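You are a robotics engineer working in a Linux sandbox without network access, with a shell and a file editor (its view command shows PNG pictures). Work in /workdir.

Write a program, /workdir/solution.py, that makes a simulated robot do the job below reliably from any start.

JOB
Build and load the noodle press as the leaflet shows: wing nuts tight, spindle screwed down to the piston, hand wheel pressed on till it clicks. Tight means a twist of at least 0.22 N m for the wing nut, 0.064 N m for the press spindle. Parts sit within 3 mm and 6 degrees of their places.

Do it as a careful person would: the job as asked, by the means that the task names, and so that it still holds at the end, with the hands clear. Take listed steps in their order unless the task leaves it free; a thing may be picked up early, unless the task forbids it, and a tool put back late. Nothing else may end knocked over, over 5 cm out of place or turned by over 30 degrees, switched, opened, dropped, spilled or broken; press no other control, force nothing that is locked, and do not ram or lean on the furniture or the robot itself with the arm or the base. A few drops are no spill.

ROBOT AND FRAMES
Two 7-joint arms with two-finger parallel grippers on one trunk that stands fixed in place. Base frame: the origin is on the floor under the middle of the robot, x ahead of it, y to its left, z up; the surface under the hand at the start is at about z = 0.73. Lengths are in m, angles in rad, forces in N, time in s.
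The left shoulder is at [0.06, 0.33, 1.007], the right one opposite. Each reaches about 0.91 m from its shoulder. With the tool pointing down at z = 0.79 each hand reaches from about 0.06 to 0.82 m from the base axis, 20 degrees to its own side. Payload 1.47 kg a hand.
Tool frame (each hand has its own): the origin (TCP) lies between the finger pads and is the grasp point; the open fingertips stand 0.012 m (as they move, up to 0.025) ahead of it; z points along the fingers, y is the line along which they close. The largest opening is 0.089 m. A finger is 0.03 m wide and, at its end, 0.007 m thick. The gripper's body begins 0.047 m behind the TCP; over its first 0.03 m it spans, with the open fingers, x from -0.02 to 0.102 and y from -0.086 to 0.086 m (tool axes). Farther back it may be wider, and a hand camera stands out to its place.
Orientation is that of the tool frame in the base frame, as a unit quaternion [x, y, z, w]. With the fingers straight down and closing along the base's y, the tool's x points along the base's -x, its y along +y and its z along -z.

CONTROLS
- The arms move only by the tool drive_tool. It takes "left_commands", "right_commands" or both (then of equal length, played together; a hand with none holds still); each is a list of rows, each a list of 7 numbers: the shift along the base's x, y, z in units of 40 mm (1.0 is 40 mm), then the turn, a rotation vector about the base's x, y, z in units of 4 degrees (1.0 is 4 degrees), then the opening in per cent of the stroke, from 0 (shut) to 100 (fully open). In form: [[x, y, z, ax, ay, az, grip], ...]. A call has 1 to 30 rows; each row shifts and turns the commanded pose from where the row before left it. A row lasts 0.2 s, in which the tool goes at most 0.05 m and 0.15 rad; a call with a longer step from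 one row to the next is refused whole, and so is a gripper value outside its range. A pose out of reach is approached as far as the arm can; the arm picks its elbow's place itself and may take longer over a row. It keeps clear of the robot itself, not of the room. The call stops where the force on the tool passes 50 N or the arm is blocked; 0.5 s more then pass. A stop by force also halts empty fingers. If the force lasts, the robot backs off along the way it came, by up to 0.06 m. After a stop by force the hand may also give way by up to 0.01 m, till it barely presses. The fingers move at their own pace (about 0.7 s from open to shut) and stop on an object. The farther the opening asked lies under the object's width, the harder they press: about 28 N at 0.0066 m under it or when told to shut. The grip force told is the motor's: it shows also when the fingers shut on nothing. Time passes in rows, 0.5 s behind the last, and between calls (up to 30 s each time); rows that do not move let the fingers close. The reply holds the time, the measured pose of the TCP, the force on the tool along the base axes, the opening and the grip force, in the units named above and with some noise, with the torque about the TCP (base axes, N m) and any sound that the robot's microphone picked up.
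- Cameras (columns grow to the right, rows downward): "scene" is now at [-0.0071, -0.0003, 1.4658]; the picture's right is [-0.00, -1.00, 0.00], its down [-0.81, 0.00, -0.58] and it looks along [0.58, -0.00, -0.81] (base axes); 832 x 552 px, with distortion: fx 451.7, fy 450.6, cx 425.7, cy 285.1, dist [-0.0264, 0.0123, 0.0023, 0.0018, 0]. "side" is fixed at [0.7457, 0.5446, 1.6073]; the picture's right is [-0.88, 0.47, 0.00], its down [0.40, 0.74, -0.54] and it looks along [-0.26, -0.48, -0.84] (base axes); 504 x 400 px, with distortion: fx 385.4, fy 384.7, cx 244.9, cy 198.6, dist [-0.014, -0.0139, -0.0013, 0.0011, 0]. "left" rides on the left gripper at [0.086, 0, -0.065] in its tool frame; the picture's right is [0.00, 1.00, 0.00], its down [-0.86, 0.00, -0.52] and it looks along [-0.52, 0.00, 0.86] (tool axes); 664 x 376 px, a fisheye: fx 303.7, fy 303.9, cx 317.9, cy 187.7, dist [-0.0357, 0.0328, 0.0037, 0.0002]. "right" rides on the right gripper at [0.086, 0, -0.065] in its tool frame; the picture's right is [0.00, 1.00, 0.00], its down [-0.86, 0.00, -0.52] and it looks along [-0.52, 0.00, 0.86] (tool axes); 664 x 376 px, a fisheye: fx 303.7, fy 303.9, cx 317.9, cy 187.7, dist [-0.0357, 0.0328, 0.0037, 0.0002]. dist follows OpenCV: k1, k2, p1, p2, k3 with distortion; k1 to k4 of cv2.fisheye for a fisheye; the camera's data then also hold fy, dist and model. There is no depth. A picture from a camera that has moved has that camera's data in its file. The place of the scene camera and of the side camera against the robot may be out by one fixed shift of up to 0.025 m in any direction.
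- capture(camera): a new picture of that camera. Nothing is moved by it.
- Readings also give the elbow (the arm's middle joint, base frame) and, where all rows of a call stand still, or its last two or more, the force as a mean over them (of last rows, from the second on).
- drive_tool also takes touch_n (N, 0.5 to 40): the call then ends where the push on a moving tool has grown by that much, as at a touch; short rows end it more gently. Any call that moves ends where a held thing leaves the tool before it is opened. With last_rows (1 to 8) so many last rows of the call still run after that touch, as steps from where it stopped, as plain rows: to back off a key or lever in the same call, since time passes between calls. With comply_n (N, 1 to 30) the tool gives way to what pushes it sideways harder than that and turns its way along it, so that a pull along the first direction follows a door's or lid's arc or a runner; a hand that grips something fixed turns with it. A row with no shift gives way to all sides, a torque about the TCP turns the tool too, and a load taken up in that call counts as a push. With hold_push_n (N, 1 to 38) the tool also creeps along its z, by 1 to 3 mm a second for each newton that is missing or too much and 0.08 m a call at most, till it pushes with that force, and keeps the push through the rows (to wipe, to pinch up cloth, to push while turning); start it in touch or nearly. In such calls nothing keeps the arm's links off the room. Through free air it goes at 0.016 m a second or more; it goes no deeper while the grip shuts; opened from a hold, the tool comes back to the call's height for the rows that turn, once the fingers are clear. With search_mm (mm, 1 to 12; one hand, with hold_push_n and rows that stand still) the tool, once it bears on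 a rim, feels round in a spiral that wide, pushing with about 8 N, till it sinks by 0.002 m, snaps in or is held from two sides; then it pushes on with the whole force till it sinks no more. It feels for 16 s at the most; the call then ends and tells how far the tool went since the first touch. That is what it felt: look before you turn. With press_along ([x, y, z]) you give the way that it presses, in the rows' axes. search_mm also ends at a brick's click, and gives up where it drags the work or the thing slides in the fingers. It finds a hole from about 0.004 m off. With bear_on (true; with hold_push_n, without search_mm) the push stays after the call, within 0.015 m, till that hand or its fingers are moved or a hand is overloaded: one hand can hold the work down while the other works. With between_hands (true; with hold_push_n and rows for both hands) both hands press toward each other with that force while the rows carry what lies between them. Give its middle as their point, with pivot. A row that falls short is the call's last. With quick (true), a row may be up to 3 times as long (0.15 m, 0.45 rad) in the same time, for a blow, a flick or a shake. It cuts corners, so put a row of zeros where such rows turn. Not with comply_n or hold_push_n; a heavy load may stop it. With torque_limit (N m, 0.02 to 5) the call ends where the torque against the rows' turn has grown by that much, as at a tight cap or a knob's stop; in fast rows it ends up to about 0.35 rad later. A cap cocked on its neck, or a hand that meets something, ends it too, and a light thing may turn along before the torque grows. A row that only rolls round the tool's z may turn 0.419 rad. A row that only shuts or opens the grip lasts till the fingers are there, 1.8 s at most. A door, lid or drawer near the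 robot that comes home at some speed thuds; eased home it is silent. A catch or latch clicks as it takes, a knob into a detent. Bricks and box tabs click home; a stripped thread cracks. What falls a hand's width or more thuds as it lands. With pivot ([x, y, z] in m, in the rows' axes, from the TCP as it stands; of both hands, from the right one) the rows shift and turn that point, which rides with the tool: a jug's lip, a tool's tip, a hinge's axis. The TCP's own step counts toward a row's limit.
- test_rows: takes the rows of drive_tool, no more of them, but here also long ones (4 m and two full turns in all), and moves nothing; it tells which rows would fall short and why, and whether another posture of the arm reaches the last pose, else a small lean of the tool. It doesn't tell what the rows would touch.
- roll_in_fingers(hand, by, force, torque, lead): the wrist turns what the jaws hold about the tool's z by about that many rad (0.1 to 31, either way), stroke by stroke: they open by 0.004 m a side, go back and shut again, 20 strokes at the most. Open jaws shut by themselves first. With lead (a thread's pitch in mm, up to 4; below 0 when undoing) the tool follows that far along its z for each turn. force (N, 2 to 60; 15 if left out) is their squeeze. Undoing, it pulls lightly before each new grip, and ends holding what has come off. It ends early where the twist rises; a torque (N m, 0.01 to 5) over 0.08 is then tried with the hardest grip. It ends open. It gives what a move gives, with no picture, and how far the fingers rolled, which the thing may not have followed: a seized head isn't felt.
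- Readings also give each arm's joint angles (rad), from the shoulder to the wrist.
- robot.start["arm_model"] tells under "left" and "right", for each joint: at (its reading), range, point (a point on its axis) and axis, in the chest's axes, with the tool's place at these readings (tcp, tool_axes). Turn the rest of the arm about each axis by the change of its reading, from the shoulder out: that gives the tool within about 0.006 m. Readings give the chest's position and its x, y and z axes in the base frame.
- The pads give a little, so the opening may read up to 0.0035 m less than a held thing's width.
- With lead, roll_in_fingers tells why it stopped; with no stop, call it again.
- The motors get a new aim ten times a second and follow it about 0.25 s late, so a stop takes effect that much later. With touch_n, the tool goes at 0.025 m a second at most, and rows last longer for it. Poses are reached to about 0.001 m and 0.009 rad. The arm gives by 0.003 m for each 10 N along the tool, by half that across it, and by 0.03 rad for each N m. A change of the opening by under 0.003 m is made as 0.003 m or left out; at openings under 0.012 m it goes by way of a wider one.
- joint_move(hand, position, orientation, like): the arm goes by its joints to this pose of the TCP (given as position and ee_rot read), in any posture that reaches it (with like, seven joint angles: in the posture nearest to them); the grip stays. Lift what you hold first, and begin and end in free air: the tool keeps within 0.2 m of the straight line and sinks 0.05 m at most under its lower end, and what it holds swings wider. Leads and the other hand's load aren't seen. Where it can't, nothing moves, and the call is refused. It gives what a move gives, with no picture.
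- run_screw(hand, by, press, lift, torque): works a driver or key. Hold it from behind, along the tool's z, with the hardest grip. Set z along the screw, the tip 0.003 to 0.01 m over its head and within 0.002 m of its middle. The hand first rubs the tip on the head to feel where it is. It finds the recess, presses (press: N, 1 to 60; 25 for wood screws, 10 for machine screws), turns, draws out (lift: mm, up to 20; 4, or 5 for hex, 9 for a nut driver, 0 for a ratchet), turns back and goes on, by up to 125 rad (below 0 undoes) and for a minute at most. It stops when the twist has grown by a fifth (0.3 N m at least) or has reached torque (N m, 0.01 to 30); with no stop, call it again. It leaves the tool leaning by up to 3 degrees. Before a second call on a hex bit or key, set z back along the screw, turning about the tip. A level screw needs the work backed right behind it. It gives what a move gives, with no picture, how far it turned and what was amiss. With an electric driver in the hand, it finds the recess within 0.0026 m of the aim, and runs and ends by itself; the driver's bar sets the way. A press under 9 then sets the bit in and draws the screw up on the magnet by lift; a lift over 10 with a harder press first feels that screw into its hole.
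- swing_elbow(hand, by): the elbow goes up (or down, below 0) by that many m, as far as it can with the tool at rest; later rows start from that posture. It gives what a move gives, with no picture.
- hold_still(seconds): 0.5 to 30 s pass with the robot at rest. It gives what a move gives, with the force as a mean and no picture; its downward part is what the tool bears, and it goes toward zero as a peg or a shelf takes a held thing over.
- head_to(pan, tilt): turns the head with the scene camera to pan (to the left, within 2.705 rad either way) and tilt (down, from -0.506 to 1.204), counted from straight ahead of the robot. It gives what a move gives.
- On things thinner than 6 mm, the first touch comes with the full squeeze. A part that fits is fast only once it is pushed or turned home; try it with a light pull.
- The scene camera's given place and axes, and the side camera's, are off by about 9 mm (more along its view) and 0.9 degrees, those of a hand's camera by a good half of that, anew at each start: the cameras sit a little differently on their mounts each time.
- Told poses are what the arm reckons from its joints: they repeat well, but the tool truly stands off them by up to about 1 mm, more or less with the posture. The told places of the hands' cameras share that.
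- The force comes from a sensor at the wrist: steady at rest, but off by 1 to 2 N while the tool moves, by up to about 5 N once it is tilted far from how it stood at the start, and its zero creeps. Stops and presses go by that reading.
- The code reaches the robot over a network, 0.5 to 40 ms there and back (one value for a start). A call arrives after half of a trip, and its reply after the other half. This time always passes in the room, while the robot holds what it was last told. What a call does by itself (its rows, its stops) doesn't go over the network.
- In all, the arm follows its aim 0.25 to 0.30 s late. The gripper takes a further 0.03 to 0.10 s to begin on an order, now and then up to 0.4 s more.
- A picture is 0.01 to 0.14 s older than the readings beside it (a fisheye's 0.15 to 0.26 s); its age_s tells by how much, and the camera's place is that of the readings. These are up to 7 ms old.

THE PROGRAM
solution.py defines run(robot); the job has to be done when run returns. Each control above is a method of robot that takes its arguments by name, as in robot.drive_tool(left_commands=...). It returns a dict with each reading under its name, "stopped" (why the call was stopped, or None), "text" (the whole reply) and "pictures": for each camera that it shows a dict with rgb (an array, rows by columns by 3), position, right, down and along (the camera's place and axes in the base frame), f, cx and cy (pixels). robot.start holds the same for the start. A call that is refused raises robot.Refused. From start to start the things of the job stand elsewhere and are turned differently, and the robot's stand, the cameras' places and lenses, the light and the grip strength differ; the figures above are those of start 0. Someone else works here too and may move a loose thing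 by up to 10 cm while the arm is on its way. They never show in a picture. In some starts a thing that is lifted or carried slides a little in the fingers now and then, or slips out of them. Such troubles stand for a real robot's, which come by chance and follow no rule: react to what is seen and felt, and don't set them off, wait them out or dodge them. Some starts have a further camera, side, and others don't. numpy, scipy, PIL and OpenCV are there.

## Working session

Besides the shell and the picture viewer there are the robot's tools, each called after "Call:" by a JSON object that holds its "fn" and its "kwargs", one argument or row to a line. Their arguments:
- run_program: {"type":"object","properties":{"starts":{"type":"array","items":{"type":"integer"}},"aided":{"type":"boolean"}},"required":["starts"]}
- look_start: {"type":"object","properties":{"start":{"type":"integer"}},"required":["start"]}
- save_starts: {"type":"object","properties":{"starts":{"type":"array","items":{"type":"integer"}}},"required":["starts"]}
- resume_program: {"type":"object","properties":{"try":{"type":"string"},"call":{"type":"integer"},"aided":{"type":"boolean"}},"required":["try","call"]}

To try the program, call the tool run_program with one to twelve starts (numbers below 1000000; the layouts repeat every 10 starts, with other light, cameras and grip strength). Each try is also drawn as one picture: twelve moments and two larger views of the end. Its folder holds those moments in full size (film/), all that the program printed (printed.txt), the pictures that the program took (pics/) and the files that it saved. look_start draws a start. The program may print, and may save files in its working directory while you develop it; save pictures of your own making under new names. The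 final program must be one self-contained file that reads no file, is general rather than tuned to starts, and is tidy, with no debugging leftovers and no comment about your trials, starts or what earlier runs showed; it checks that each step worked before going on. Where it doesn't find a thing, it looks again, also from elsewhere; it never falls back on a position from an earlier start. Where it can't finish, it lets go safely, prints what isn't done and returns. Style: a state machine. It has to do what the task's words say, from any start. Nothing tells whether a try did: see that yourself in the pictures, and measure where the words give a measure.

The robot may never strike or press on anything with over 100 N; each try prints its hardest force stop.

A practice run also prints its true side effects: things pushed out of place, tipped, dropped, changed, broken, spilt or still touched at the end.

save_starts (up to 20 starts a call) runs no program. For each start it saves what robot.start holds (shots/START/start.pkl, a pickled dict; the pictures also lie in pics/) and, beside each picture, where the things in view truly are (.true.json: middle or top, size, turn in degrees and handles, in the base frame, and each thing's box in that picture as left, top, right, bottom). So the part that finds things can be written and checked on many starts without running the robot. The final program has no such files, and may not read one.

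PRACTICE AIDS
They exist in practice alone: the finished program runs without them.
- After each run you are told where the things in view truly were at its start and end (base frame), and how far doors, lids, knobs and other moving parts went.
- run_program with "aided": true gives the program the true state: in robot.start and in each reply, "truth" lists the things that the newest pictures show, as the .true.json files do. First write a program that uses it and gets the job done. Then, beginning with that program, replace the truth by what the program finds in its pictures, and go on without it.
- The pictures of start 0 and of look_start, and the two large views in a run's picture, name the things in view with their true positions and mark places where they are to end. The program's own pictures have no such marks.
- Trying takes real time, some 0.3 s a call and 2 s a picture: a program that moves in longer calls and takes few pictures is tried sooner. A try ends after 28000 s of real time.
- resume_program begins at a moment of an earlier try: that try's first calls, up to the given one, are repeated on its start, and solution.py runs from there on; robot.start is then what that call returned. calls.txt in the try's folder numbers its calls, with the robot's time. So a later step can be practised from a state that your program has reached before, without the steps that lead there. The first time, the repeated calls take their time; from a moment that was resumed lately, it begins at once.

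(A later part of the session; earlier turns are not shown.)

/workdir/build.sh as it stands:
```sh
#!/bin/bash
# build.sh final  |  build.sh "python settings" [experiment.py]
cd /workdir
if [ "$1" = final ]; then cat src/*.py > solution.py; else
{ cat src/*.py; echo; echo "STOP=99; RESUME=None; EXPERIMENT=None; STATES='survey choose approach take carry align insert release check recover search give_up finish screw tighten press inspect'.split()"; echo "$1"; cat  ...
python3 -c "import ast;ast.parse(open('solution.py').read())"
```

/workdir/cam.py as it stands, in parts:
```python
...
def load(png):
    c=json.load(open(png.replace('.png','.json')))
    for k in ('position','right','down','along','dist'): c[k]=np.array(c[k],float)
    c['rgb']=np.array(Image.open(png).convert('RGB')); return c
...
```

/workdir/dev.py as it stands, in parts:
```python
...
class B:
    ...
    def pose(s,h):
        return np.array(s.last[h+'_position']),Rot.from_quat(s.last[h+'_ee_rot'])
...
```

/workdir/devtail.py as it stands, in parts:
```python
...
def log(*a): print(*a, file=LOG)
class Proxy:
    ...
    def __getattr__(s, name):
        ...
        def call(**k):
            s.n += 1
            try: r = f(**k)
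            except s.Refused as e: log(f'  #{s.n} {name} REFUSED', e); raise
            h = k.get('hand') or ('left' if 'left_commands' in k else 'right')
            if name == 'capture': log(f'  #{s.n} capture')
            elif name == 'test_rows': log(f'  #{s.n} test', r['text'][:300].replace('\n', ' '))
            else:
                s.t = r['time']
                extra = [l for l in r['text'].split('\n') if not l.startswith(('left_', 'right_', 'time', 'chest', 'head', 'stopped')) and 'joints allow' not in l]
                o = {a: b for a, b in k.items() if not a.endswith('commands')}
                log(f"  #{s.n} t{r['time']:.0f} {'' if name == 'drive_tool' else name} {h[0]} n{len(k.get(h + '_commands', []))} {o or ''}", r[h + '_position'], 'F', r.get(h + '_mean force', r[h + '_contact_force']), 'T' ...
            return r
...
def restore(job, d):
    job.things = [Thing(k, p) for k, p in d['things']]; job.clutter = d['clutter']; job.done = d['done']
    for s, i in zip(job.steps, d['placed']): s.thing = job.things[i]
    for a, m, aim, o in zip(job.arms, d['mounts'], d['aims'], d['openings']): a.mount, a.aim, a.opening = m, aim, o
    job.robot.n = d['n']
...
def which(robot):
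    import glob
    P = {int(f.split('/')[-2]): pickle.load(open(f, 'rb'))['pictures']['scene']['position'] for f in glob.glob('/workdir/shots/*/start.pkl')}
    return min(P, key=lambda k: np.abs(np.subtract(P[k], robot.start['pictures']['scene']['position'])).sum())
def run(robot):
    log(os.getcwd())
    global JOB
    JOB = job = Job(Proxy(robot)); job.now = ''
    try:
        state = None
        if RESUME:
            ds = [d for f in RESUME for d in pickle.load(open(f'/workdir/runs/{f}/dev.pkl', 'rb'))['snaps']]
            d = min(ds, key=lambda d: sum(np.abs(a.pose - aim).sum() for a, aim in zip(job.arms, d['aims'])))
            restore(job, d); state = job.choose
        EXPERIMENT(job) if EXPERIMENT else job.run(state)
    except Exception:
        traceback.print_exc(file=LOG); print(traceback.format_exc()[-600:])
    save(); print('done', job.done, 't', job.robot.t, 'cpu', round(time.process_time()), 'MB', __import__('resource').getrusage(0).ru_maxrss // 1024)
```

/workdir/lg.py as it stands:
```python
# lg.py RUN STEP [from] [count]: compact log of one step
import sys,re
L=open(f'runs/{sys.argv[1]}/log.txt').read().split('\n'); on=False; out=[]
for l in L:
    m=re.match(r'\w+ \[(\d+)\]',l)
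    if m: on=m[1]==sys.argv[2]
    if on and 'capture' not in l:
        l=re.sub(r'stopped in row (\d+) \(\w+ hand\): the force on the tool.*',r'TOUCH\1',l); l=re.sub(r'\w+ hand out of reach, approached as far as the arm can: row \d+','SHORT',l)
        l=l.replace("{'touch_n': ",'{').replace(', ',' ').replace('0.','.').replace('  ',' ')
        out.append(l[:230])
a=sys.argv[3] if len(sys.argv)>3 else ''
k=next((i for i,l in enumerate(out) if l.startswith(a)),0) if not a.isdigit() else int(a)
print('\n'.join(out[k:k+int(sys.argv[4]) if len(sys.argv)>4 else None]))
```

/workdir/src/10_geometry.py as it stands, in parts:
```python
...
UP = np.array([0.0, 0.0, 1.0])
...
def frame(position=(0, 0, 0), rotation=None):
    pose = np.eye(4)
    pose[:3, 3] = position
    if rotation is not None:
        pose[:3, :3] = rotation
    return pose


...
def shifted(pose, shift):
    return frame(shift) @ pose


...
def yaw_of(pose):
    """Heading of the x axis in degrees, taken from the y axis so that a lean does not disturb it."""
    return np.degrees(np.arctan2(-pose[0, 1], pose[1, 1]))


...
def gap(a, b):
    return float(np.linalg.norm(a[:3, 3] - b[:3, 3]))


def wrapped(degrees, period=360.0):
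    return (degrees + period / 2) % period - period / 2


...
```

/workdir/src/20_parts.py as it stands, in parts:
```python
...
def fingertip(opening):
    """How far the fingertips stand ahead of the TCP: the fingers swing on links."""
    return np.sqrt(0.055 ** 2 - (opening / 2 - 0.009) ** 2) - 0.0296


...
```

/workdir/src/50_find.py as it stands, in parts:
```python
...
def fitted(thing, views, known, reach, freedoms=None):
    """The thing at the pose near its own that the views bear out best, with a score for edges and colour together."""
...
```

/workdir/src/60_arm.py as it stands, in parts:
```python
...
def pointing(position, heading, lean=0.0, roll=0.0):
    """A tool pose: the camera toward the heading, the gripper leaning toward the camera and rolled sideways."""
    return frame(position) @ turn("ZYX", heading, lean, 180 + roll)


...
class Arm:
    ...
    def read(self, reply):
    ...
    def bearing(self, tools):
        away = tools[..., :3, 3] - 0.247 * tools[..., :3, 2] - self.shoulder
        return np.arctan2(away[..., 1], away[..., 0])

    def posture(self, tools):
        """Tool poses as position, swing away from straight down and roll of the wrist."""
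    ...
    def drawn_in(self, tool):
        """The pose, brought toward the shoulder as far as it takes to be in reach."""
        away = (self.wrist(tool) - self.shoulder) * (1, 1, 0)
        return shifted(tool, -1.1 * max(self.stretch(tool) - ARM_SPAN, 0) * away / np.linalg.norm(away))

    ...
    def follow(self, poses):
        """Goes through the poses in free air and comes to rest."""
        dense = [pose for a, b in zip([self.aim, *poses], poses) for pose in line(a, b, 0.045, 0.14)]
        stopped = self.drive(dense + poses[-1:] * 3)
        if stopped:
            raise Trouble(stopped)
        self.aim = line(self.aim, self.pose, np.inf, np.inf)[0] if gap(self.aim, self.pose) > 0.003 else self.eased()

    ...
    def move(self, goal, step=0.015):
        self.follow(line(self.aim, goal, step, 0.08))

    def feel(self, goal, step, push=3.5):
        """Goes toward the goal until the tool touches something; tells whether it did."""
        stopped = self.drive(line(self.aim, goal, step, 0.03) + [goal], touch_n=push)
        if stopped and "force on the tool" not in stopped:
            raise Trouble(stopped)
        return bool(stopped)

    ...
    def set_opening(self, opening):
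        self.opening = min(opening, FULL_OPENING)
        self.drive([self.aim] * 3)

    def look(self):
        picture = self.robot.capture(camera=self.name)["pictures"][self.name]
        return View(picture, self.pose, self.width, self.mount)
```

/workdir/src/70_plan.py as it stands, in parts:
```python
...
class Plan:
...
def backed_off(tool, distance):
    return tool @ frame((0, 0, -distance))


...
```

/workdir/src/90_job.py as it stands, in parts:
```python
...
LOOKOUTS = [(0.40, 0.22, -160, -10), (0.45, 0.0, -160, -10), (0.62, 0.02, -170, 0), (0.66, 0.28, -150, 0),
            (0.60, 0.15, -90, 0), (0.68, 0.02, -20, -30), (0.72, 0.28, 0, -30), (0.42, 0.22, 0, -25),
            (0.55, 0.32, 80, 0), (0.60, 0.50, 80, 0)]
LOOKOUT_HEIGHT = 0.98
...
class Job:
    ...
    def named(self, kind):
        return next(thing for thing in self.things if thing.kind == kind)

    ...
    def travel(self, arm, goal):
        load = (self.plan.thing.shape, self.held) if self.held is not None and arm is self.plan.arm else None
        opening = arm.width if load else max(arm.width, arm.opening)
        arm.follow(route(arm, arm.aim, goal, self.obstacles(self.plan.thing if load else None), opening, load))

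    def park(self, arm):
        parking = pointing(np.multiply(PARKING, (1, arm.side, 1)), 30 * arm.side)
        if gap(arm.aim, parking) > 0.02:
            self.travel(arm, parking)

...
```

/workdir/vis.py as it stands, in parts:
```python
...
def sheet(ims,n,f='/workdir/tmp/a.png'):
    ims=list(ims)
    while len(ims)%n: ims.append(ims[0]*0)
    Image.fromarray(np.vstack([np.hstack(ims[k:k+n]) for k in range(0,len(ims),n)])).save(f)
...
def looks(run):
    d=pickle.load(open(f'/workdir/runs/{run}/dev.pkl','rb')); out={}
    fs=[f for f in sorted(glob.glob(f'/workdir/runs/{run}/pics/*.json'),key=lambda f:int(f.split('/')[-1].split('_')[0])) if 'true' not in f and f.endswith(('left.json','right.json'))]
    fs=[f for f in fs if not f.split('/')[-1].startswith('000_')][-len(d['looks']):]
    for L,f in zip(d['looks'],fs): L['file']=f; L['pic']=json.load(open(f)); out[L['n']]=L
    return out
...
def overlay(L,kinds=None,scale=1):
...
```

```bash
cd /workdir && python3 lg.py 011_start1 3 | grep -v "^ #.* n4 " | cut -c1-150 | head -42; python3 lg.py 011_start8 0 | grep -v "^ #.* n4 \|found" | cut -c1-150 | awk 'NR<22 || NR>38' | head -70
```

```text
choose [3] sieve #134
 PLAN sieve direct True right cost 1.2 (1.0 .1 .1) w .059 lean -0 tip [ . . 29.] drop .0 | sw0 r-1 s.454 | sw0 r-1 s.533 cpu 1.4
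approach [3] sieve #134
 #135 t296 r n17 [.3135 .135 .8501] F [.26 -.34 -.13] T [.08 .03 .0] w .0808 .1 q7 -.443 
  fit sieve .61 d [1.29 .12 . ] rot [. . .] at [.3146 .1352 .73]
take [3] sieve #136
 #137 t297 r n5 [.3145 .1346 .8257] F [.35 -.16 -.28] T [.03 .03 .0] w .0808 .1 q7 -.471 
 #138 t300 r n11 {3.5} [.3151 .1349 .7802] F [.3 -.1 -.1] T [.02 .04 .0] w .0808 .1 q7 -.522 
  fit sieve .46 d [ .13 -.17 . ] rot [. . .] at [.3147 .1351 .73]
 #141 t303 r n3 [.315 .135 .7803] F [.25 -.24 -.11] T [.06 .07 .01] w .0568 28.3 q7 -.522 
carry [3] sieve #141
 #142 t305 r n8 [.3141 .1351 .8161] F [.33 -.34 -.61] T [.04 .06 .0] w .0568 27.6 q7 -.478 
 #143 t309 r n17 [.5582 -.037 .8476] F [.25 -.55 -.65] T [.1 .04 .0] w .0568 28.2 q7 -.48 
 #145 t311 r n8 [.5844 -.0214 .8325] F [.55 -.06 -.84] T [.04 .03 .0] w .0568 28.2 q7 -.457 
align [3] sieve #146
  fit base .70 d [-.37 -.15 . ] rot [ .  .  -.03] at [.5694 -.0206 .73]
  fit bowl .26 d [.67 1.56 . ] rot [. . .] at [.5843 -.0202 .744]
  inhand sieve .00 d [. . .] rot [-. . .] seat [.5843 -.0202 .747]
insert [3] sieve #146
 #147 t313 r n5 [.5849 -.0205 .8064] F [.46 -.29 -.72] T [.06 .05 .0] w .0568 28.6 q7 -.475 
 #148 t315 r n14 {3.5} [.5852 -.0202 .8007] F [.3 -.2 .0] T [.03 .07 .0] w .0568 28.5 q7 -.468 TOUCH10
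 #150 t319 r n14 {3.5} [.5841 -.02 .801] F [.2 -.6 .0] T [.04 .01 .0] w .0568 27.9 q7 -.478 TOUCH10
 #152 t322 r n13 {3.5} [.5841 -.0211 .801] F [.5 -.2 -.1] T [.01 .07 .0] w .0568 28.4 q7 -.466 TOUCH8
 #154 t326 r n13 {3.5} [.5844 -.0192 .801] F [.0 -.1 .5] T [-.02 .02 .0] w .0568 28.0 q7 -.473 TOUCH9
 #156 t329 r n13 {3.5} [.5829 -.0204 .8005] F [.3 .0 .0] T [.05 .03 -.01] w .0568 27.6 q7 -.459 TOUCH7
 #158 t333 r n13 {3.5} [.5853 -.0209 .8008] F [-.2 -.5 .3] T [.03 -.01 .0] w .0568 28.0 q7 -.473 TOUCH9
 #160 t336 r n13 {3.5} [.5828 -.0195 .8009] F [.4 -.1 .1] T [.04 .03 -.01] w .0568 27.6 q7 -.454 TOUCH8
 #162 t340 r n13 {3.5} [.5849 -.0203 .8009] F [.2 -.6 .3] T [.03 .05 .0] w .0568 28.0 q7 -.468 TOUCH9
 #164 t344 r n13 {3.5} [.5843 -.0223 .8007] F [.3 -.7 .4] T [.08 .04 -.01] w .0568 28.1 q7 -.459 TOUCH9
 #166 t347 r n14 {3.5} [.5856 -.0213 .801] F [.3 -.3 .3] T [.08 .07 .0] w .0568 28.1 q7 -.459 TOUCH10
 #168 t351 r n13 {3.5} [.5831 -.0183 .801] F [.1 -.7 .3] T [.07 .02 -.01] w .0568 27.7 q7 -.449 TOUCH9
 #170 t354 r n13 {3.5} [.5839 -.0208 .8009] F [.3 -.5 .3] T [.04 .08 .0] w .0568 28.1 q7 -.461 TOUCH8
 #172 t358 r n13 {3.5} [.5831 -.0217 .8006] F [.4 -.4 .0] T [.06 .0 .0] w .0568 28.1 q7 -.454 TOUCH9
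 #174 t362 r n13 {3.5} [.5851 -.0227 .8007] F [.3 -.4 .4] T [.01 .06 .0] w .0568 27.9 q7 -.452 TOUCH9
 TROUBLE the part does not go into its seat
recover [3] sieve #174
carry [3] sieve #174
 #175 t364 r n8 [.5852 -.0225 .8356] F [.1 -.26 -.68] T [.04 .02 -.01] w .0568 27.9 q7 -.428 
 #176 t368 r n19 [.3154 .1345 .812] F [.51 -.21 -.75] T [.08 .07 .0] w .0568 27.9 q7 -.435 
align [3] sieve #177
  inhand sieve .00 d [-. -. .] rot [-. -. .] seat [.3147 .1351 .73]
insert [3] sieve #177
survey [0] bowl #0
 #1 t7 r n30 [.3074 -.4845 1.0982] F [-.4 .3 .3] T [-.04 -.06 .01] w .0888 .0 q7 .038 
 #2 t8 r n7 [.3014 -.5015 1.0994] F [-.06 -.02 .1] T [-.04 -.02 .0] w .0888 .1 q7 .201 
 #3 t12 l n13 [.3997 .2194 .98] F [.69 -.16 .29] T [.07 .1 -.02] w .0888 .0 q7 -2.552 
 #5 t15 l n14 [.4503 -.0001 .9801] F [.47 -.43 .27] T [.0 .04 -.01] w .0888 .0 q7 -2.19 
 #7 t18 l n12 [.6203 .0206 .9803] F [.37 .07 .08] T [.0 -.01 .0] w .0888 .1 q7 -2.442 
 #9 t22 l n15 [.6598 .2797 .9797] F [.01 .19 .14] T [-.01 -.01 .0] w .0888 .1 q7 -2.56 
 #11 t25 l n16 [.6 .1508 .9802] F [.06 -.04 -.02] T [.0 .01 .0] w .0888 .0 q7 -1.286 
 #13 t30 l n21 [.6799 .0207 .9803] F [-1.39 .65 -.28] T [-.1 -.25 -.01] w .0888 .1 q7 .058 
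 #15 t34 l n15 [.7198 .2802 .9802] F [-1.52 .87 -.67] T [-.1 -.25 -.05] w .0888 .1 q7 -.058 
 #17 t38 l n16 [.4204 .2203 .9802] F [-1.61 .73 -.56] T [-.11 -.22 -.05] w .0888 .1 q7 .714 
 #19 t42 l n22 [.5506 .3206 .9799] F [-.15 -.08 .06] T [.01 -.06 .0] w .0888 .0 q7 1.396 
 #21 t46 l n13 [.6002 .5006 .9801] F [-.03 .2 .05] T [.01 -.05 .0] w .0888 .0 q7 .944 
 #23 t51 l n17 [.2997 .5003 1.0998] F [-.39 .16 .17] T [-.04 .0 .0] w .0888 .2 q7 .305 
 #24 t57 r n30 [.4026 -.2208 .9788] F [-.1 .1 .0] T [-.01 -.01 .0] w .0888 .1 q7 -2.283 
 #25 t59 r n5 [.4024 -.2213 .9789] F [-.1 .06 .02] T [-.03 -.02 .0] w .0888 .0 q7 -2.283 
 #27 t62 r n14 [.4514 -.0008 .9796] F [-.18 .28 -.03] T [.0 -.03 .0] w .0888 .0 q7 -2.37 
 #29 t65 r n12 [.6202 -.0204 .9798] F [.12 .08 -.11] T [-.03 -.05 .0] w .0888 .1 q7 -2.7 
 #31 t69 r n15 [.6608 -.2808 .9798] F [-.02 -.27 .26] T [-.01 .01 .0] w .0888 .0 q7 -2.829 
 #33 t73 r n16 [.6002 -.1501 .98] F [-.32 .13 .06] T [.03 .0 .0] w .0888 .1 q7 -1.616 
 #35 t78 r n21 [.6803 -.0197 .9796] F [.08 .02 -.14] T [.03 -.06 .01] w .0888 .0 q7 -.449 
 TROUBLE stopped in row 6 (left hand): the held thing left the tool; the commanded pose is now the measured one
recover [0] bowl #53
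 #54 t142 l n3 [.7419 .3587 .8073] F [.26 .22 .15] T [-.03 .05 -.01] w .028 .0 q7 -.155 
 #55 t145 l n10 [.7391 .3684 .8559] F [.48 .04 .22] T [.01 .08 -.02] w .028 .1 q7 -.136 
search [0] bowl #55
 #56 t152 l n29 [.7108 .2735 .9797] F [.17 .28 -.13] T [-.03 .04 .0] w .0888 .1 q7 -2.173 
 #58 t155 l n14 [.7338 .2671 .98] F [.14 .25 -.14] T [-.02 .03 .0] w .0888 .0 q7 -1.321 
 #60 t158 l n15 [.7341 .2949 .9795] F [.36 .24 -.06] T [-.02 .05 -.01] w .0888 .0 q7 -.529 
 #62 t162 l n14 [.7353 .3339 .9792] F [.18 .27 -.16] T [-.04 .04 .01] w .0888 .1 q7 .258 
 #64 t165 l n14 [.7354 .3613 .9796] F [.22 .29 .04] T [-.02 .02 .0] w .0888 .1 q7 1.072 
 #66 t169 l n14 [.7128 .3558 .9797] F [.32 .13 -.25] T [.0 .03 .0] w .0888 .1 q7 1.869 
choose [0] bowl #67
 PLAN bowl direct True left cost .9 (.7 .0 .2) w .006 lean -0 tip [ . 4. 17.] drop .0 | sw12 r8 s.596 | sw12 r-24 s.607 cpu .0
approach [0] bowl #67
 #68 t175 l n24 [.7365 .3725 .8406] F [.27 .07 .14] T [.01 .03 .0] w .0276 .0 q7 -.138 
  fit bowl .79 d [-.45 -.16 . ] rot [. . .] at [.7516 .3147 .73]
take [0] bowl #69
 #70 t177 l n5 [.7374 .368 .8156] F [.36 .05 .09] T [-.03 .05 -.01] w .0276 .1 q7 -.145 
 #71 t179 l n11 {3.5} [.7392 .3583 .7717] F [.3 .1 .3] T [-.01 .04 .0] w .0276 .1 q7 -.155 
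  fit bowl .66 d [ .31 -.42 . ] rot [. . .] at [.7519 .3142 .73]
 #74 t182 l n3 [.7391 .3585 .772] F [.24 .12 .64] T [-.06 .1 -.02] w .0064 28.0 q7 -.155 
carry [0] bowl #74
 #75 t184 l n8 [.7393 .3583 .8071] F [.41 .08 -.97] T [.04 .04 -.01] w .0064 27.5 q7 -.131 
 #76 t191 l n30 [.555 -.0659 .8353] F [.7 -.1 -.7] T [.04 .05 -.01] w .0064 27.2 q7 -.597 
 #77 t192 l n2 [.5549 -.0658 .8353] F [.82 -.12 -.69] T [.04 .07 .0] w .0064 27.9 q7 -.597 
 #79 t195 l n11 [.5695 -.0905 .82] F [.87 -.12 -.98] T [.04 .07 -.01] w .0064 27.9 q7 -.548 
align [0] bowl #80
  fit base .45 d [-1.99 -.5  . ] rot [.  .  .63] at [.5164 -.1156 .73]
  inhand bowl .57 d [ .92 -3.64 -2.88] rot [ .  1.68 -. ] seat [.5294 -.1153 .744]
insert [0] bowl #80
 #81 t197 l n5 [.5641 -.0941 .7919] F [.94 -.08 -.41] T [.0 .09 .01] w .0064 27.4 q7 -.531 
 #82 t198 l n12 {3.5} [.5644 -.0935 .7903] F [.7 .4 -.1] T [-.03 .11 -.01] w .0064 27.7 q7 -.532 TOUCH5
 #84 t201 l n12 {3.5} [.5664 -.0934 .7892] F [1.8 .4 .2] T [-.02 .07 .01] w .0064 27.6 q7 -.532 TOUCH6
 #86 t204 l n13 {3.5} [.5646 -.0922 .7892] F [1.2 .1 .7] T [-.03 .12 .01] w .0064 27.5 q7 -.538 TOUCH7
 #88 t208 l n13 {3.5} [.5661 -.0929 .7899] F [1.7 .0 .8] T [.0 .09 .02] w .0064 27.9 q7 -.529 TOUCH7
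 #90 t211 l n13 {3.5} [.5671 -.0929 .7881] F [3.4 -.5 .6] T [-.04 .02 .11] w .0064 27.8 q7 -.527 TOUCH8
 #92 t214 l n12 {3.5} [.5679 -.0938 .7872] F [2.0 .3 .6] T [.0 .07 .02] w .0064 27.6 q7 -.531 TOUCH8
 #94 t218 l n13 {3.5} [.5682 -.0936 .7872] F [.8 .3 .6] T [-.03 .05 .0] w .0064 27.3 q7 -.529 TOUCH10
 #96 t222 l n12 {3.5} [.5687 -.0933 .7871] F [.7 .1 .1] T [-.05 .05 .01] w .0064 27.9 q7 -.529 TOUCH9
 #98 t226 l n12 {3.5} [.569 -.0914 .7867] F [.6 .1 .9] T [-.05 .01 .02] w .0064 27.7 q7 -.538 TOUCH9
 #100 t229 l n12 {3.5} [.5688 -.0919 .787] F [.5 .1 .8] T [-.05 .08 -.01] w .0064 27.4 q7 -.524 TOUCH9
 #102 t233 l n13 {3.5} [.5689 -.0948 .7871] F [.8 .3 .5] T [-.07 .09 .01] w .0064 27.4 q7 -.525 TOUCH9
 #104 t236 l n12 {3.5} [.5688 -.0926 .7869] F [.1 .4 .5] T [-.08 .02 -.01] w .0064 27.2 q7 -.524 TOUCH9
 #106 t240 l n12 {3.5} [.5683 -.0925 .7867] F [1.0 .1 .5] T [-.07 .04 .03] w .0064 27.7 q7 -.527 TOUCH9
 #108 t243 l n12 {3.5} [.5684 -.0905 .7885] F [1.0 -.7 -.8] T [.0 .03 .04] w .0064 27.8 q7 -.524 TOUCH7
 TROUBLE the part does not go into its seat
recover [0] bowl #108
carry [0] bowl #108
 #109 t245 l n8 [.5683 -.09 .824] F [.34 .23 -.99] T [.0 .01 .0] w .0064 27.9 q7 -.51 
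```

```bash
cd /workdir && grep -h "heard" runs/011_start*/log.txt | sed 's/.*heard/heard/' | sort | uniq -c; for i in 0 4 5 6 8; do grep -B12 heard runs/011_start$i/log.txt | grep "^release\|^take\|^carry\|heard" | cut -c1-40 | tr '\n' ';' | cut -c1-400; echo; done; python3 lg.py 011_start4 10 | grep -v found | cut -c1-170 | head -8;  python3 lg.py 011_start6 14 | grep -v found | cut -c1-170 | head -32
python3 - <<'E'
s=open('devtail.py').read()
s=s.replace("""'q7', r[h + '_joint angles'][6],""","""'q', np.degrees(np.array(r[h + '_joint angles'])[[0, 1, 2, 4, 6]]).round().astype(int),""")
s=s.replace("""        if RESUME:
""","""        if PRELOAD:
            d = pickle.load(open(f'/workdir/runs/{PRELOAD}_start{which(robot)}/dev.pkl', 'rb'))['snaps'][0]
            restore(job, dict(d, aims=[a.aim for a in job.arms], n=0)); state = job.choose
        job.steps = [s for s in job.steps if s.kind not in SKIP]
        if RESUME:
""")
open('devtail.py','w').write(s)
s=open('build.sh').read()
s=s.replace("STOP=99;","STOP=99; PRELOAD=None; SKIP=();")
open('build.sh','w').write(s)
E
```

```text
      6 heard: thud

release [5] short pillar #179;  #180 t412  l n3  [0.3693, -0.0909, 0.9;

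take [8] seal #215;carry [8] seal #220;  #222 t485  r n25  [0.4092, -0.0812, 0.;take [10] dough #251;carry [10] dough #256;  #258 t557  l n22  [0.4249, -0.0736, 0.;

release [4] short pillar #139;  #140 t322  l n3  [0.5775, 0.0785, 0.93;

release [4] short pillar #223;  #224 t475  r n3  [0.5177, -0.0195, 0.9;

choose [10] dough #552
 PLAN dough direct True left cost 2.3 (.5 .1 1.7) w .032 lean -22 tip [ . . 31.] drop .04 | sw22 r-1 s.598 | sw22 r0 s.423 cpu 3.1
approach [10] dough #552
 #553 t1150 r n21 [.3001 -.5 1.1] F [.32 -.33 -.1] T [.0 .12 -.02] w .0489 .0 q7 -.431 
 #554 t1156 l n24 [.7941 .2786 .8475] F [-.07 -.18 .66] T [.01 -.02 -.03] w .0541 .0 q7 .532 
  fit dough .59 d [-.22 -.37 . ] rot [. . .] at [.8299 .2761 .73]
take [10] dough #555
 #556 t1157 l n5 [.8026 .2782 .8255] F [.15 -.03 .77] T [.0 .01 -.03] w .0541 .1 q7 .508 
choose [14] bridge #419
 PLAN bridge direct True right cost 3.4 (2.1 1.2 .1) w .021 lean -22 tip [-34.  . 11.] drop .0 | sw25 r73 s.603 | sw25 r68 s.446 cpu 1.2
approach [14] bridge #419
 #420 t948 l n27 [.3005 .4999 1.1007] F [-.72 .03 -.09] T [-.01 -.07 -.01] w .0336 .2 q7 .841 
 #421 t955 r n30 [.748 -.0894 .8271] F [.42 .06 -.04] T [.01 .06 .01] w .0429 .0 q7 -.972 
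  fit bridge .56 d [.08 .13 . ] rot [ .  .  -.04] at [.768 -.02 .73]
take [14] bridge #422
 #423 t956 r n5 [.7537 -.0801 .804] F [.11 -.05 .22] T [-.01 .0 -.02] w .0429 .1 q7 -.972 
 #424 t959 r n10 {3.5} [.7633 -.0627 .7636] F [.1 .0 .4] T [-.02 .03 -.01] w .0429 .2 q7 -.984 
 #425 t961 r n4 [.7632 -.0627 .7638] F [.13 .04 .44] T [-.03 .04 -.01] w .0429 .1 q7 -.984 
  fit bridge .00 d [-.58 -2.46 . ] rot [.  .  2.79] at [.7675 -.0224 .73]
 TROUBLE the part is no longer where it was
recover [14] bridge #426
 #427 t962 r n3 [.7632 -.0627 .7638] F [.12 .04 .41] T [-.03 .03 -.01] w .0429 .2 q7 -.984 
 #428 t964 r n10 [.7524 -.0823 .8095] F [.08 .05 -.01] T [.0 .05 .0] w .0429 .1 q7 -.963 
search [14] bridge #428
 #429 t971 r n30 [.6964 -.0846 .9693] F [.2 .5 .8] T [-.07 .06 -.02] w .0888 .0 q7 2.11 
 #430 t972 r n8 [.6924 -.0851 .9735] F [.0 .4 .5] T [-.07 .03 -.02] w .0888 .1 q7 2.271 SHORT (row 2: joint 1 at its end (1 is at the shoulder); short by .004 m and .087 
 #432 t974 r n13 [.6899 -.0884 .9763] F [-.1 .1 .7] T [-.03 .02 -.03] w .0888 .0 q7 1.936 SHORT (row 6: joint 1 at its end (1 is at the shoulder); short by .002 m and .10
 #434 t976 r n17 [.6865 -.0845 .9778] F [.1 .1 .8] T [-.02 .04 -.02] w .0888 .0 q7 1.583 SHORT (row 6: joint 1 at its end (1 is at the shoulder); short by .004 m and .122
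 TROUBLE the arm fell short
recover [14] bridge #434
 #435 t978 r n3 [.6864 -.0843 .9768] F [-.04 .03 .81] T [-.01 .01 -.02] w .0429 .0 q7 1.585 
 #436 t979 r n10 [.6806 -.0868 .9993] F [.2 .3 .6] T [-.05 .04 -.02] w .0429 .1 q7 1.576 SHORT (row 4: joint 1 at its end (1 is at the shoulder); short by .007 m and .0 r
 TROUBLE the arm fell short
recover [14] bridge #436
 #437 t980 r n3 [.6807 -.0868 .9991] F [.27 .2 .55] T [-.03 .05 -.02] w .0429 .0 q7 1.576 
 #438 t982 r n10 [.6698 -.0921 1.0321] F [-.3 .6 .4] T [-.09 -.01 -.03] w .0429 .0 q7 1.574 SHORT (row 5: joint 1 at its end (1 is at the shoulder); short by .003 m and .
 TROUBLE the arm fell short
recover [14] bridge #438
 #439 t983 r n3 [.67 -.0923 1.0316] F [-.17 .5 .47] T [-.07 .01 -.03] w .0429 .1 q7 1.574 
 #440 t984 r n10 [.6576 -.0971 1.0636] F [-.1 .2 .8] T [-.02 .01 -.02] w .0429 .0 q7 1.566 SHORT (row 5: joint 1 at its end (1 is at the shoulder); short by .003 m and .0
```

```bash
cd /workdir && export OMP_NUM_THREADS=1; python3 lg.py 011_start5 8 | cut -c1-170 | head -18; python3 lg.py 011_start5 10 | cut -c1-170 | head -24; python3 lg.py 011_start4 10 | grep -v found | cut -c1-170 | sed -n 9,13p; grep -A1 "^take \[10\]" -A8 runs/011_start[0679]/log.txt | grep " n3 " | cut -c1-150; python3 - <<'E'
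from vis import *
ims=[]
for run,n in (('011_start4',559),('011_start5',255),('011_start5',219),('011_start5',223)):
    ims.append(overlay(looks(run)[n],['dough','seal']))
sheet(ims,2)
E
```

```text
choose [8] seal #213
 PLAN seal direct True right cost 2.1 (1.3 .2 .7) w .04 lean -15 tip [. . 2.] drop .014 | sw15 r-11 s.614 | sw15 r-76 s.348 cpu 1.5
approach [8] seal #213
 #214 t470 r n23 [.7795 -.1957 .8472] F [.25 -1.39 .0] T [.2 .01 .05] w .0611 .2 q7 -.197 
  fit seal .77 d [ .24 -.11 . ] rot [. . .] at [.805 -.1958 .754]
take [8] seal #215
 #216 t472 r n5 [.7865 -.1958 .8228] F [.13 -1.11 -.13] T [.17 .01 .05] w .0611 .0 q7 -.192 
 #217 t474 r n11 {3.5} [.799 -.1955 .78] F [.1 -1.1 .0] T [.16 .01 .05] w .0611 .0 q7 -.168 
 #218 t476 r n4 [.799 -.1956 .7802] F [-.05 -1.23 .01] T [.16 -.05 .05] w .0611 .0 q7 -.168 
  fit seal .67 d [.32 .26 . ] rot [. . .] at [.8053 -.1955 .754]
 #220 t477 r n3 [.799 -.1955 .7803] F [-.03 -1.22 .12] T [.18 -.03 .05] w .0376 .1 q7 -.168 
carry [8] seal #220
 #221 t480 r n8 [.7989 -.1959 .8151] F [-.2 -1.1 .07] T [.13 -.03 .04] w .0376 .6 q7 -.166 
 #222 t485 r n25 [.4092 -.0812 .8893] F [.4 -.97 .29] T [.2 .04 .04] w .0373 .1 q7 .686 heard: thud
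 #224 t488 r n8 [.4325 -.098 .8742] F [.59 -1.22 .29] T [.14 .05 .03] w .0373 .1 q7 .634 
align [8] seal #225
  fit base .67 d [-1.02 .22 . ] rot [ .  .  -.05] at [.437 -.1143 .73]
  fit brass die .67 d [ .34 -.02 . ] rot [. . .] at [.4374 -.1021 .794]
choose [10] dough #249
 PLAN dough direct True left cost 2.0 (.3 .0 1.6) w .032 lean -7 tip [ . . 28.] drop .04 | sw7 r1 s.601 | sw7 r-18 s.472 cpu 4.0
approach [10] dough #249
 #250 t543 l n21 [.7511 .2228 .8524] F [-.06 -.27 .04] T [.06 .01 .01] w .0535 .1 q7 .419 
  fit dough .50 d [ .21 -.26 . ] rot [. . .] at [.7634 .221 .73]
take [10] dough #251
 #252 t544 l n5 [.7545 .2214 .8277] F [-.2 -.28 -.08] T [.03 -.05 .01] w .0535 .0 q7 .424 
 #253 t547 l n11 {3.5} [.7607 .2217 .7829] F [-.1 -.5 .2] T [.06 -.01 .0] w .0535 .1 q7 .428 
 #254 t548 l n4 [.7606 .2216 .7828] F [-.15 -.4 .25] T [.07 -.02 .01] w .0535 .1 q7 .428 
  fit dough .40 d [-.27 -.01 . ] rot [. . .] at [.7631 .221 .73]
 #256 t550 l n3 [.7606 .2216 .7829] F [-.17 -.41 .35] T [.05 -.03 .01] w .03 1.0 q7 .428 
carry [10] dough #256
 #257 t552 l n8 [.7607 .2214 .818] F [-.37 -.41 -.5] T [.04 -.05 .01] w .03 .7 q7 .415 
 #258 t557 l n22 [.4249 -.0736 .9602] F [-.76 -.5 .38] T [.06 -.11 .02] w .0297 .2 q7 .213 heard: thud
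 #260 t559 l n8 [.4364 -.1015 .9446] F [-.19 -.63 .25] T [.04 -.07 .01] w .0297 .0 q7 .216 
align [10] dough #261
  fit base .67 d [-.01 -.3  . ] rot [ .  .  -.02] at [.4374 -.1137 .73]
  fit barrel .49 d [.39 .48 . ] rot [. . .] at [.4383 -.1034 .812]
  inhand dough .11 d [4.97 1.02 6.38] rot [-.  9.64 . ] seat [.4383 -.1034 .797]
insert [10] dough #261
 #262 t561 l n6 [.4398 -.1034 .927] F [.01 .41 .19] T [-.02 -.06 -.01] w .0297 .1 q7 .293 
 #263 t564 l n14 {3.5} [.4402 -.1036 .9138] F [-.3 .0 .1] T [-.01 -.06 .0] w .0297 .0 q7 .307 
 #264 t566 l n4 {6.0} [.4402 -.1035 .9042] F [-.1 -.1 .0] T [.0 -.02 .01] w .0297 .1 q7 .312 
 #265 t568 l n9 {5.0} [.4401 -.1032 .897] F [-.3 .1 .1] T [-.02 -.05 .0] w .0297 .1 q7 .316 
 #557 t1160 l n11 {3.5} [.82 .2773 .7833] F [-.1 -.3 .8] T [.05 .01 -.02] w .0541 .0 q7 .468 
 #558 t1161 l n4 [.82 .2772 .7834] F [-.02 -.23 .87] T [.04 .03 -.03] w .0541 .0 q7 .468 
  fit dough .13 d [-.18 -.18 . ] rot [. . .] at [.8298 .2759 .73]
 TROUBLE the part is no longer where it was
recover [10] dough #559
runs/011_start0/log.txt-  #300 t620  l n3  [0.8922, 0.2656, 0.7866] F [-0.41, 0.44, 0.37] T [-0.02, -0.03, -0.01] w 0.03 1.0 q7 -0.337 
runs/011_start6/log.txt-  #344 t775  l n3  [0.6509, 0.1511, 0.7824] F [-0.04, -0.16, -0.01] T [-0.03, 0.01, -0.01] w 0.03 1.1 q7 0.695 
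runs/011_start7/log.txt-  #252 t551  l n3  [0.7423, 0.266, 0.7835] F [-0.38, 0.08, 0.71] T [-0.01, -0.02, 0.0] w 0.0304 0.6 q7 0.609 
runs/011_start9/log.txt-  #732 t1547  l n3  [0.6978, 0.121, 0.7825] F [0.07, -0.45, -0.47] T [0.1, 0.04, 0.04] w 0.0307 0.8 q7 0.6 
```

View /workdir/tmp/a.png

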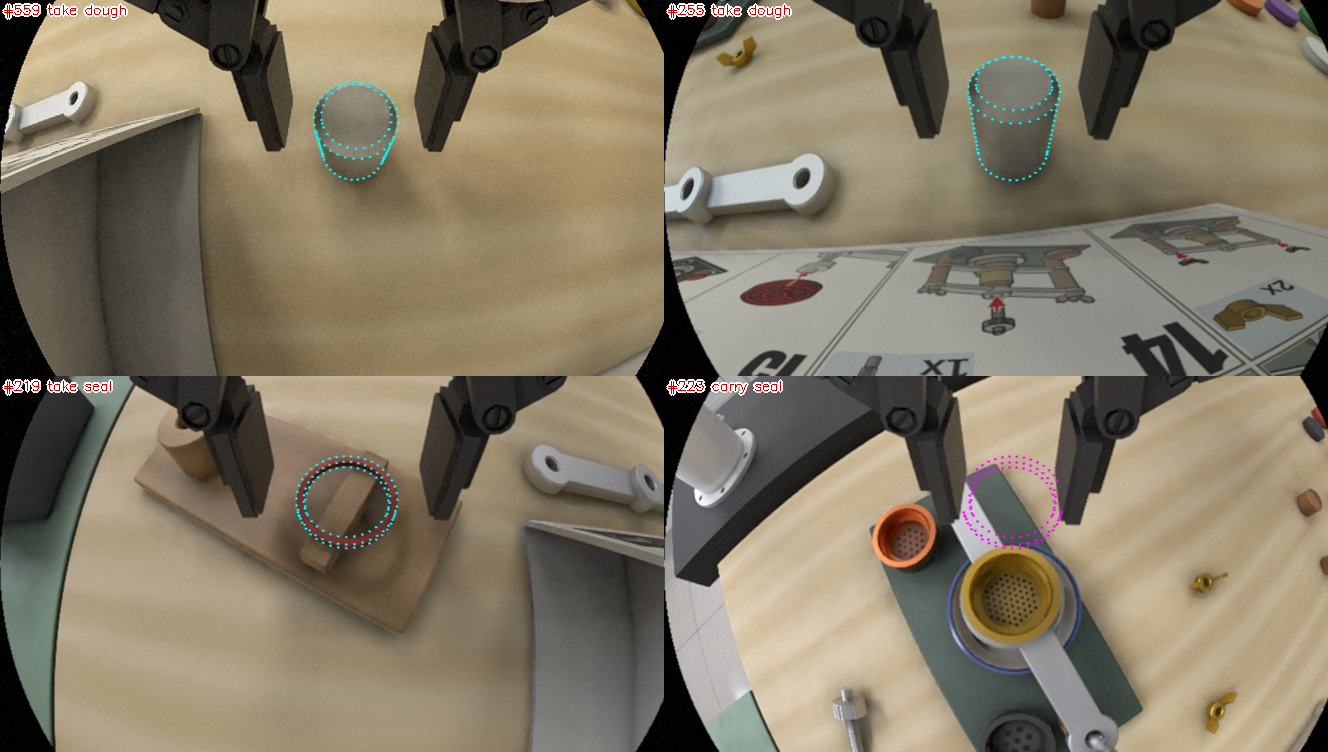

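```bash
cd /workdir && cat > ex2.py <<'E'
def EXPERIMENT(job):
    k = which(job.robot); L, R = job.arms; rb = job.robot; job.now = 'exp'
    sq, tipz = {0: (0.006, -0.001), 1: (0.009, -0.001), 2: (0.006, -0.003), 3: (0.012, -0.002), 4: (0.006, 0.001), 6: (0.009, 0.001)}[k]
    job.park(L); job.park(R)
    def like(arm):
        q = list(arm.reply[f'{arm.name}_joint angles']); b = arm.bearing(arm.pose)
        return [float(-arm.side * b), -0.5, 0, q[3], 0, q[5], float(arm.side * arm.posture(arm.pose)[6])]
    if k in (0, 1, 2):
        for x, y, heading, lean in LOOKOUTS[4:8 if k else 7]:
            job.travel(R, pointing((x, -y, LOOKOUT_HEIGHT), -heading, lean))
        if k == 2:
            job.park(R)
            R.read(rb.joint_move(hand='right', position=R.pose[:3, 3].tolist(), orientation=Rotation.from_matrix(R.pose[:3, :3]).as_quat().tolist(), like=like(R))); R.aim = R.pose
        else:
            R.read(rb.swing_elbow(hand='right', by=0.3)); log(R.reply['right_elbow'])
            R.read(rb.swing_elbow(hand='right', by=0.3)); log(R.reply['right_elbow'])
    seal, die_ = job.named('seal'), job.named('brass die')
    job.plan = Plan(R, seal, None, None, None, None)
    head = yaw_of(job.named('stand').pose); head = wrapped(head, 180) if abs(wrapped(head, 180)) < 45 else wrapped(head + 90, 180)
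    def tool(p, w=0.04): return pointing(p[:3, 3] + (tipz + fingertip(w - sq)) * UP, head)
    R.opening = 0.062; job.travel(R, backed_off(tool(seal.pose), 0.06)); R.read(rb.swing_elbow(hand='right', by=0.3))
    seal.pose = fitted(seal, [R.look()], job.things, 0.004).pose
    R.move(tool(seal.pose)); seal.pose = fitted(seal, [R.look()], job.things, 0.003).pose; R.move(tool(seal.pose))
    R.set_opening(0.04 - sq); R.follow([R.aim]); R.look()
    R.move(shifted(R.aim, 0.035 * UP), 0.008); R.look()
    seat = shifted(die_.pose, (0.024 - min(tipz, 0)) * UP)
    job.travel(R, shifted(tool(seat), 0.05 * UP)); v = R.look()
    die_.pose = fitted(die_, [v], job.things, 0.003).pose; seat = shifted(die_.pose, (0.024 - tipz + 0.001) * UP)
    R.move(shifted(tool(seat), 0.005 * UP)); R.feel(tool(seat), 0.001); R.look()
    R.set_opening(0.05); R.move(shifted(R.aim, 0.05 * UP), 0.008); R.look()
    job.park(R)
    dough = job.named('dough'); t = L.drawn_in(pointing(dough.pose[:3, 3] + (0.028 + 0.025) * UP, 0))
    if gap(t, frame(dough.pose[:3, 3] + 0.053 * UP)) < 0.001:
        L.opening = 0.054; job.travel(L, backed_off(t, 0.07)); L.move(t); L.look()
        for w in (0.029, 0.026, 0.023)[:{1: 3, 2: 2, 3: 3}.get(k, 1)]: L.set_opening(w); L.follow([L.aim]); L.look()
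        L.move(shifted(t, 0.03 * UP)); L.move(t); L.set_opening(0.05); L.look(); L.move(shifted(t, 0.08 * UP))
E
./build.sh "PRELOAD='011'" ex2.py
```

```text
(no output)
```

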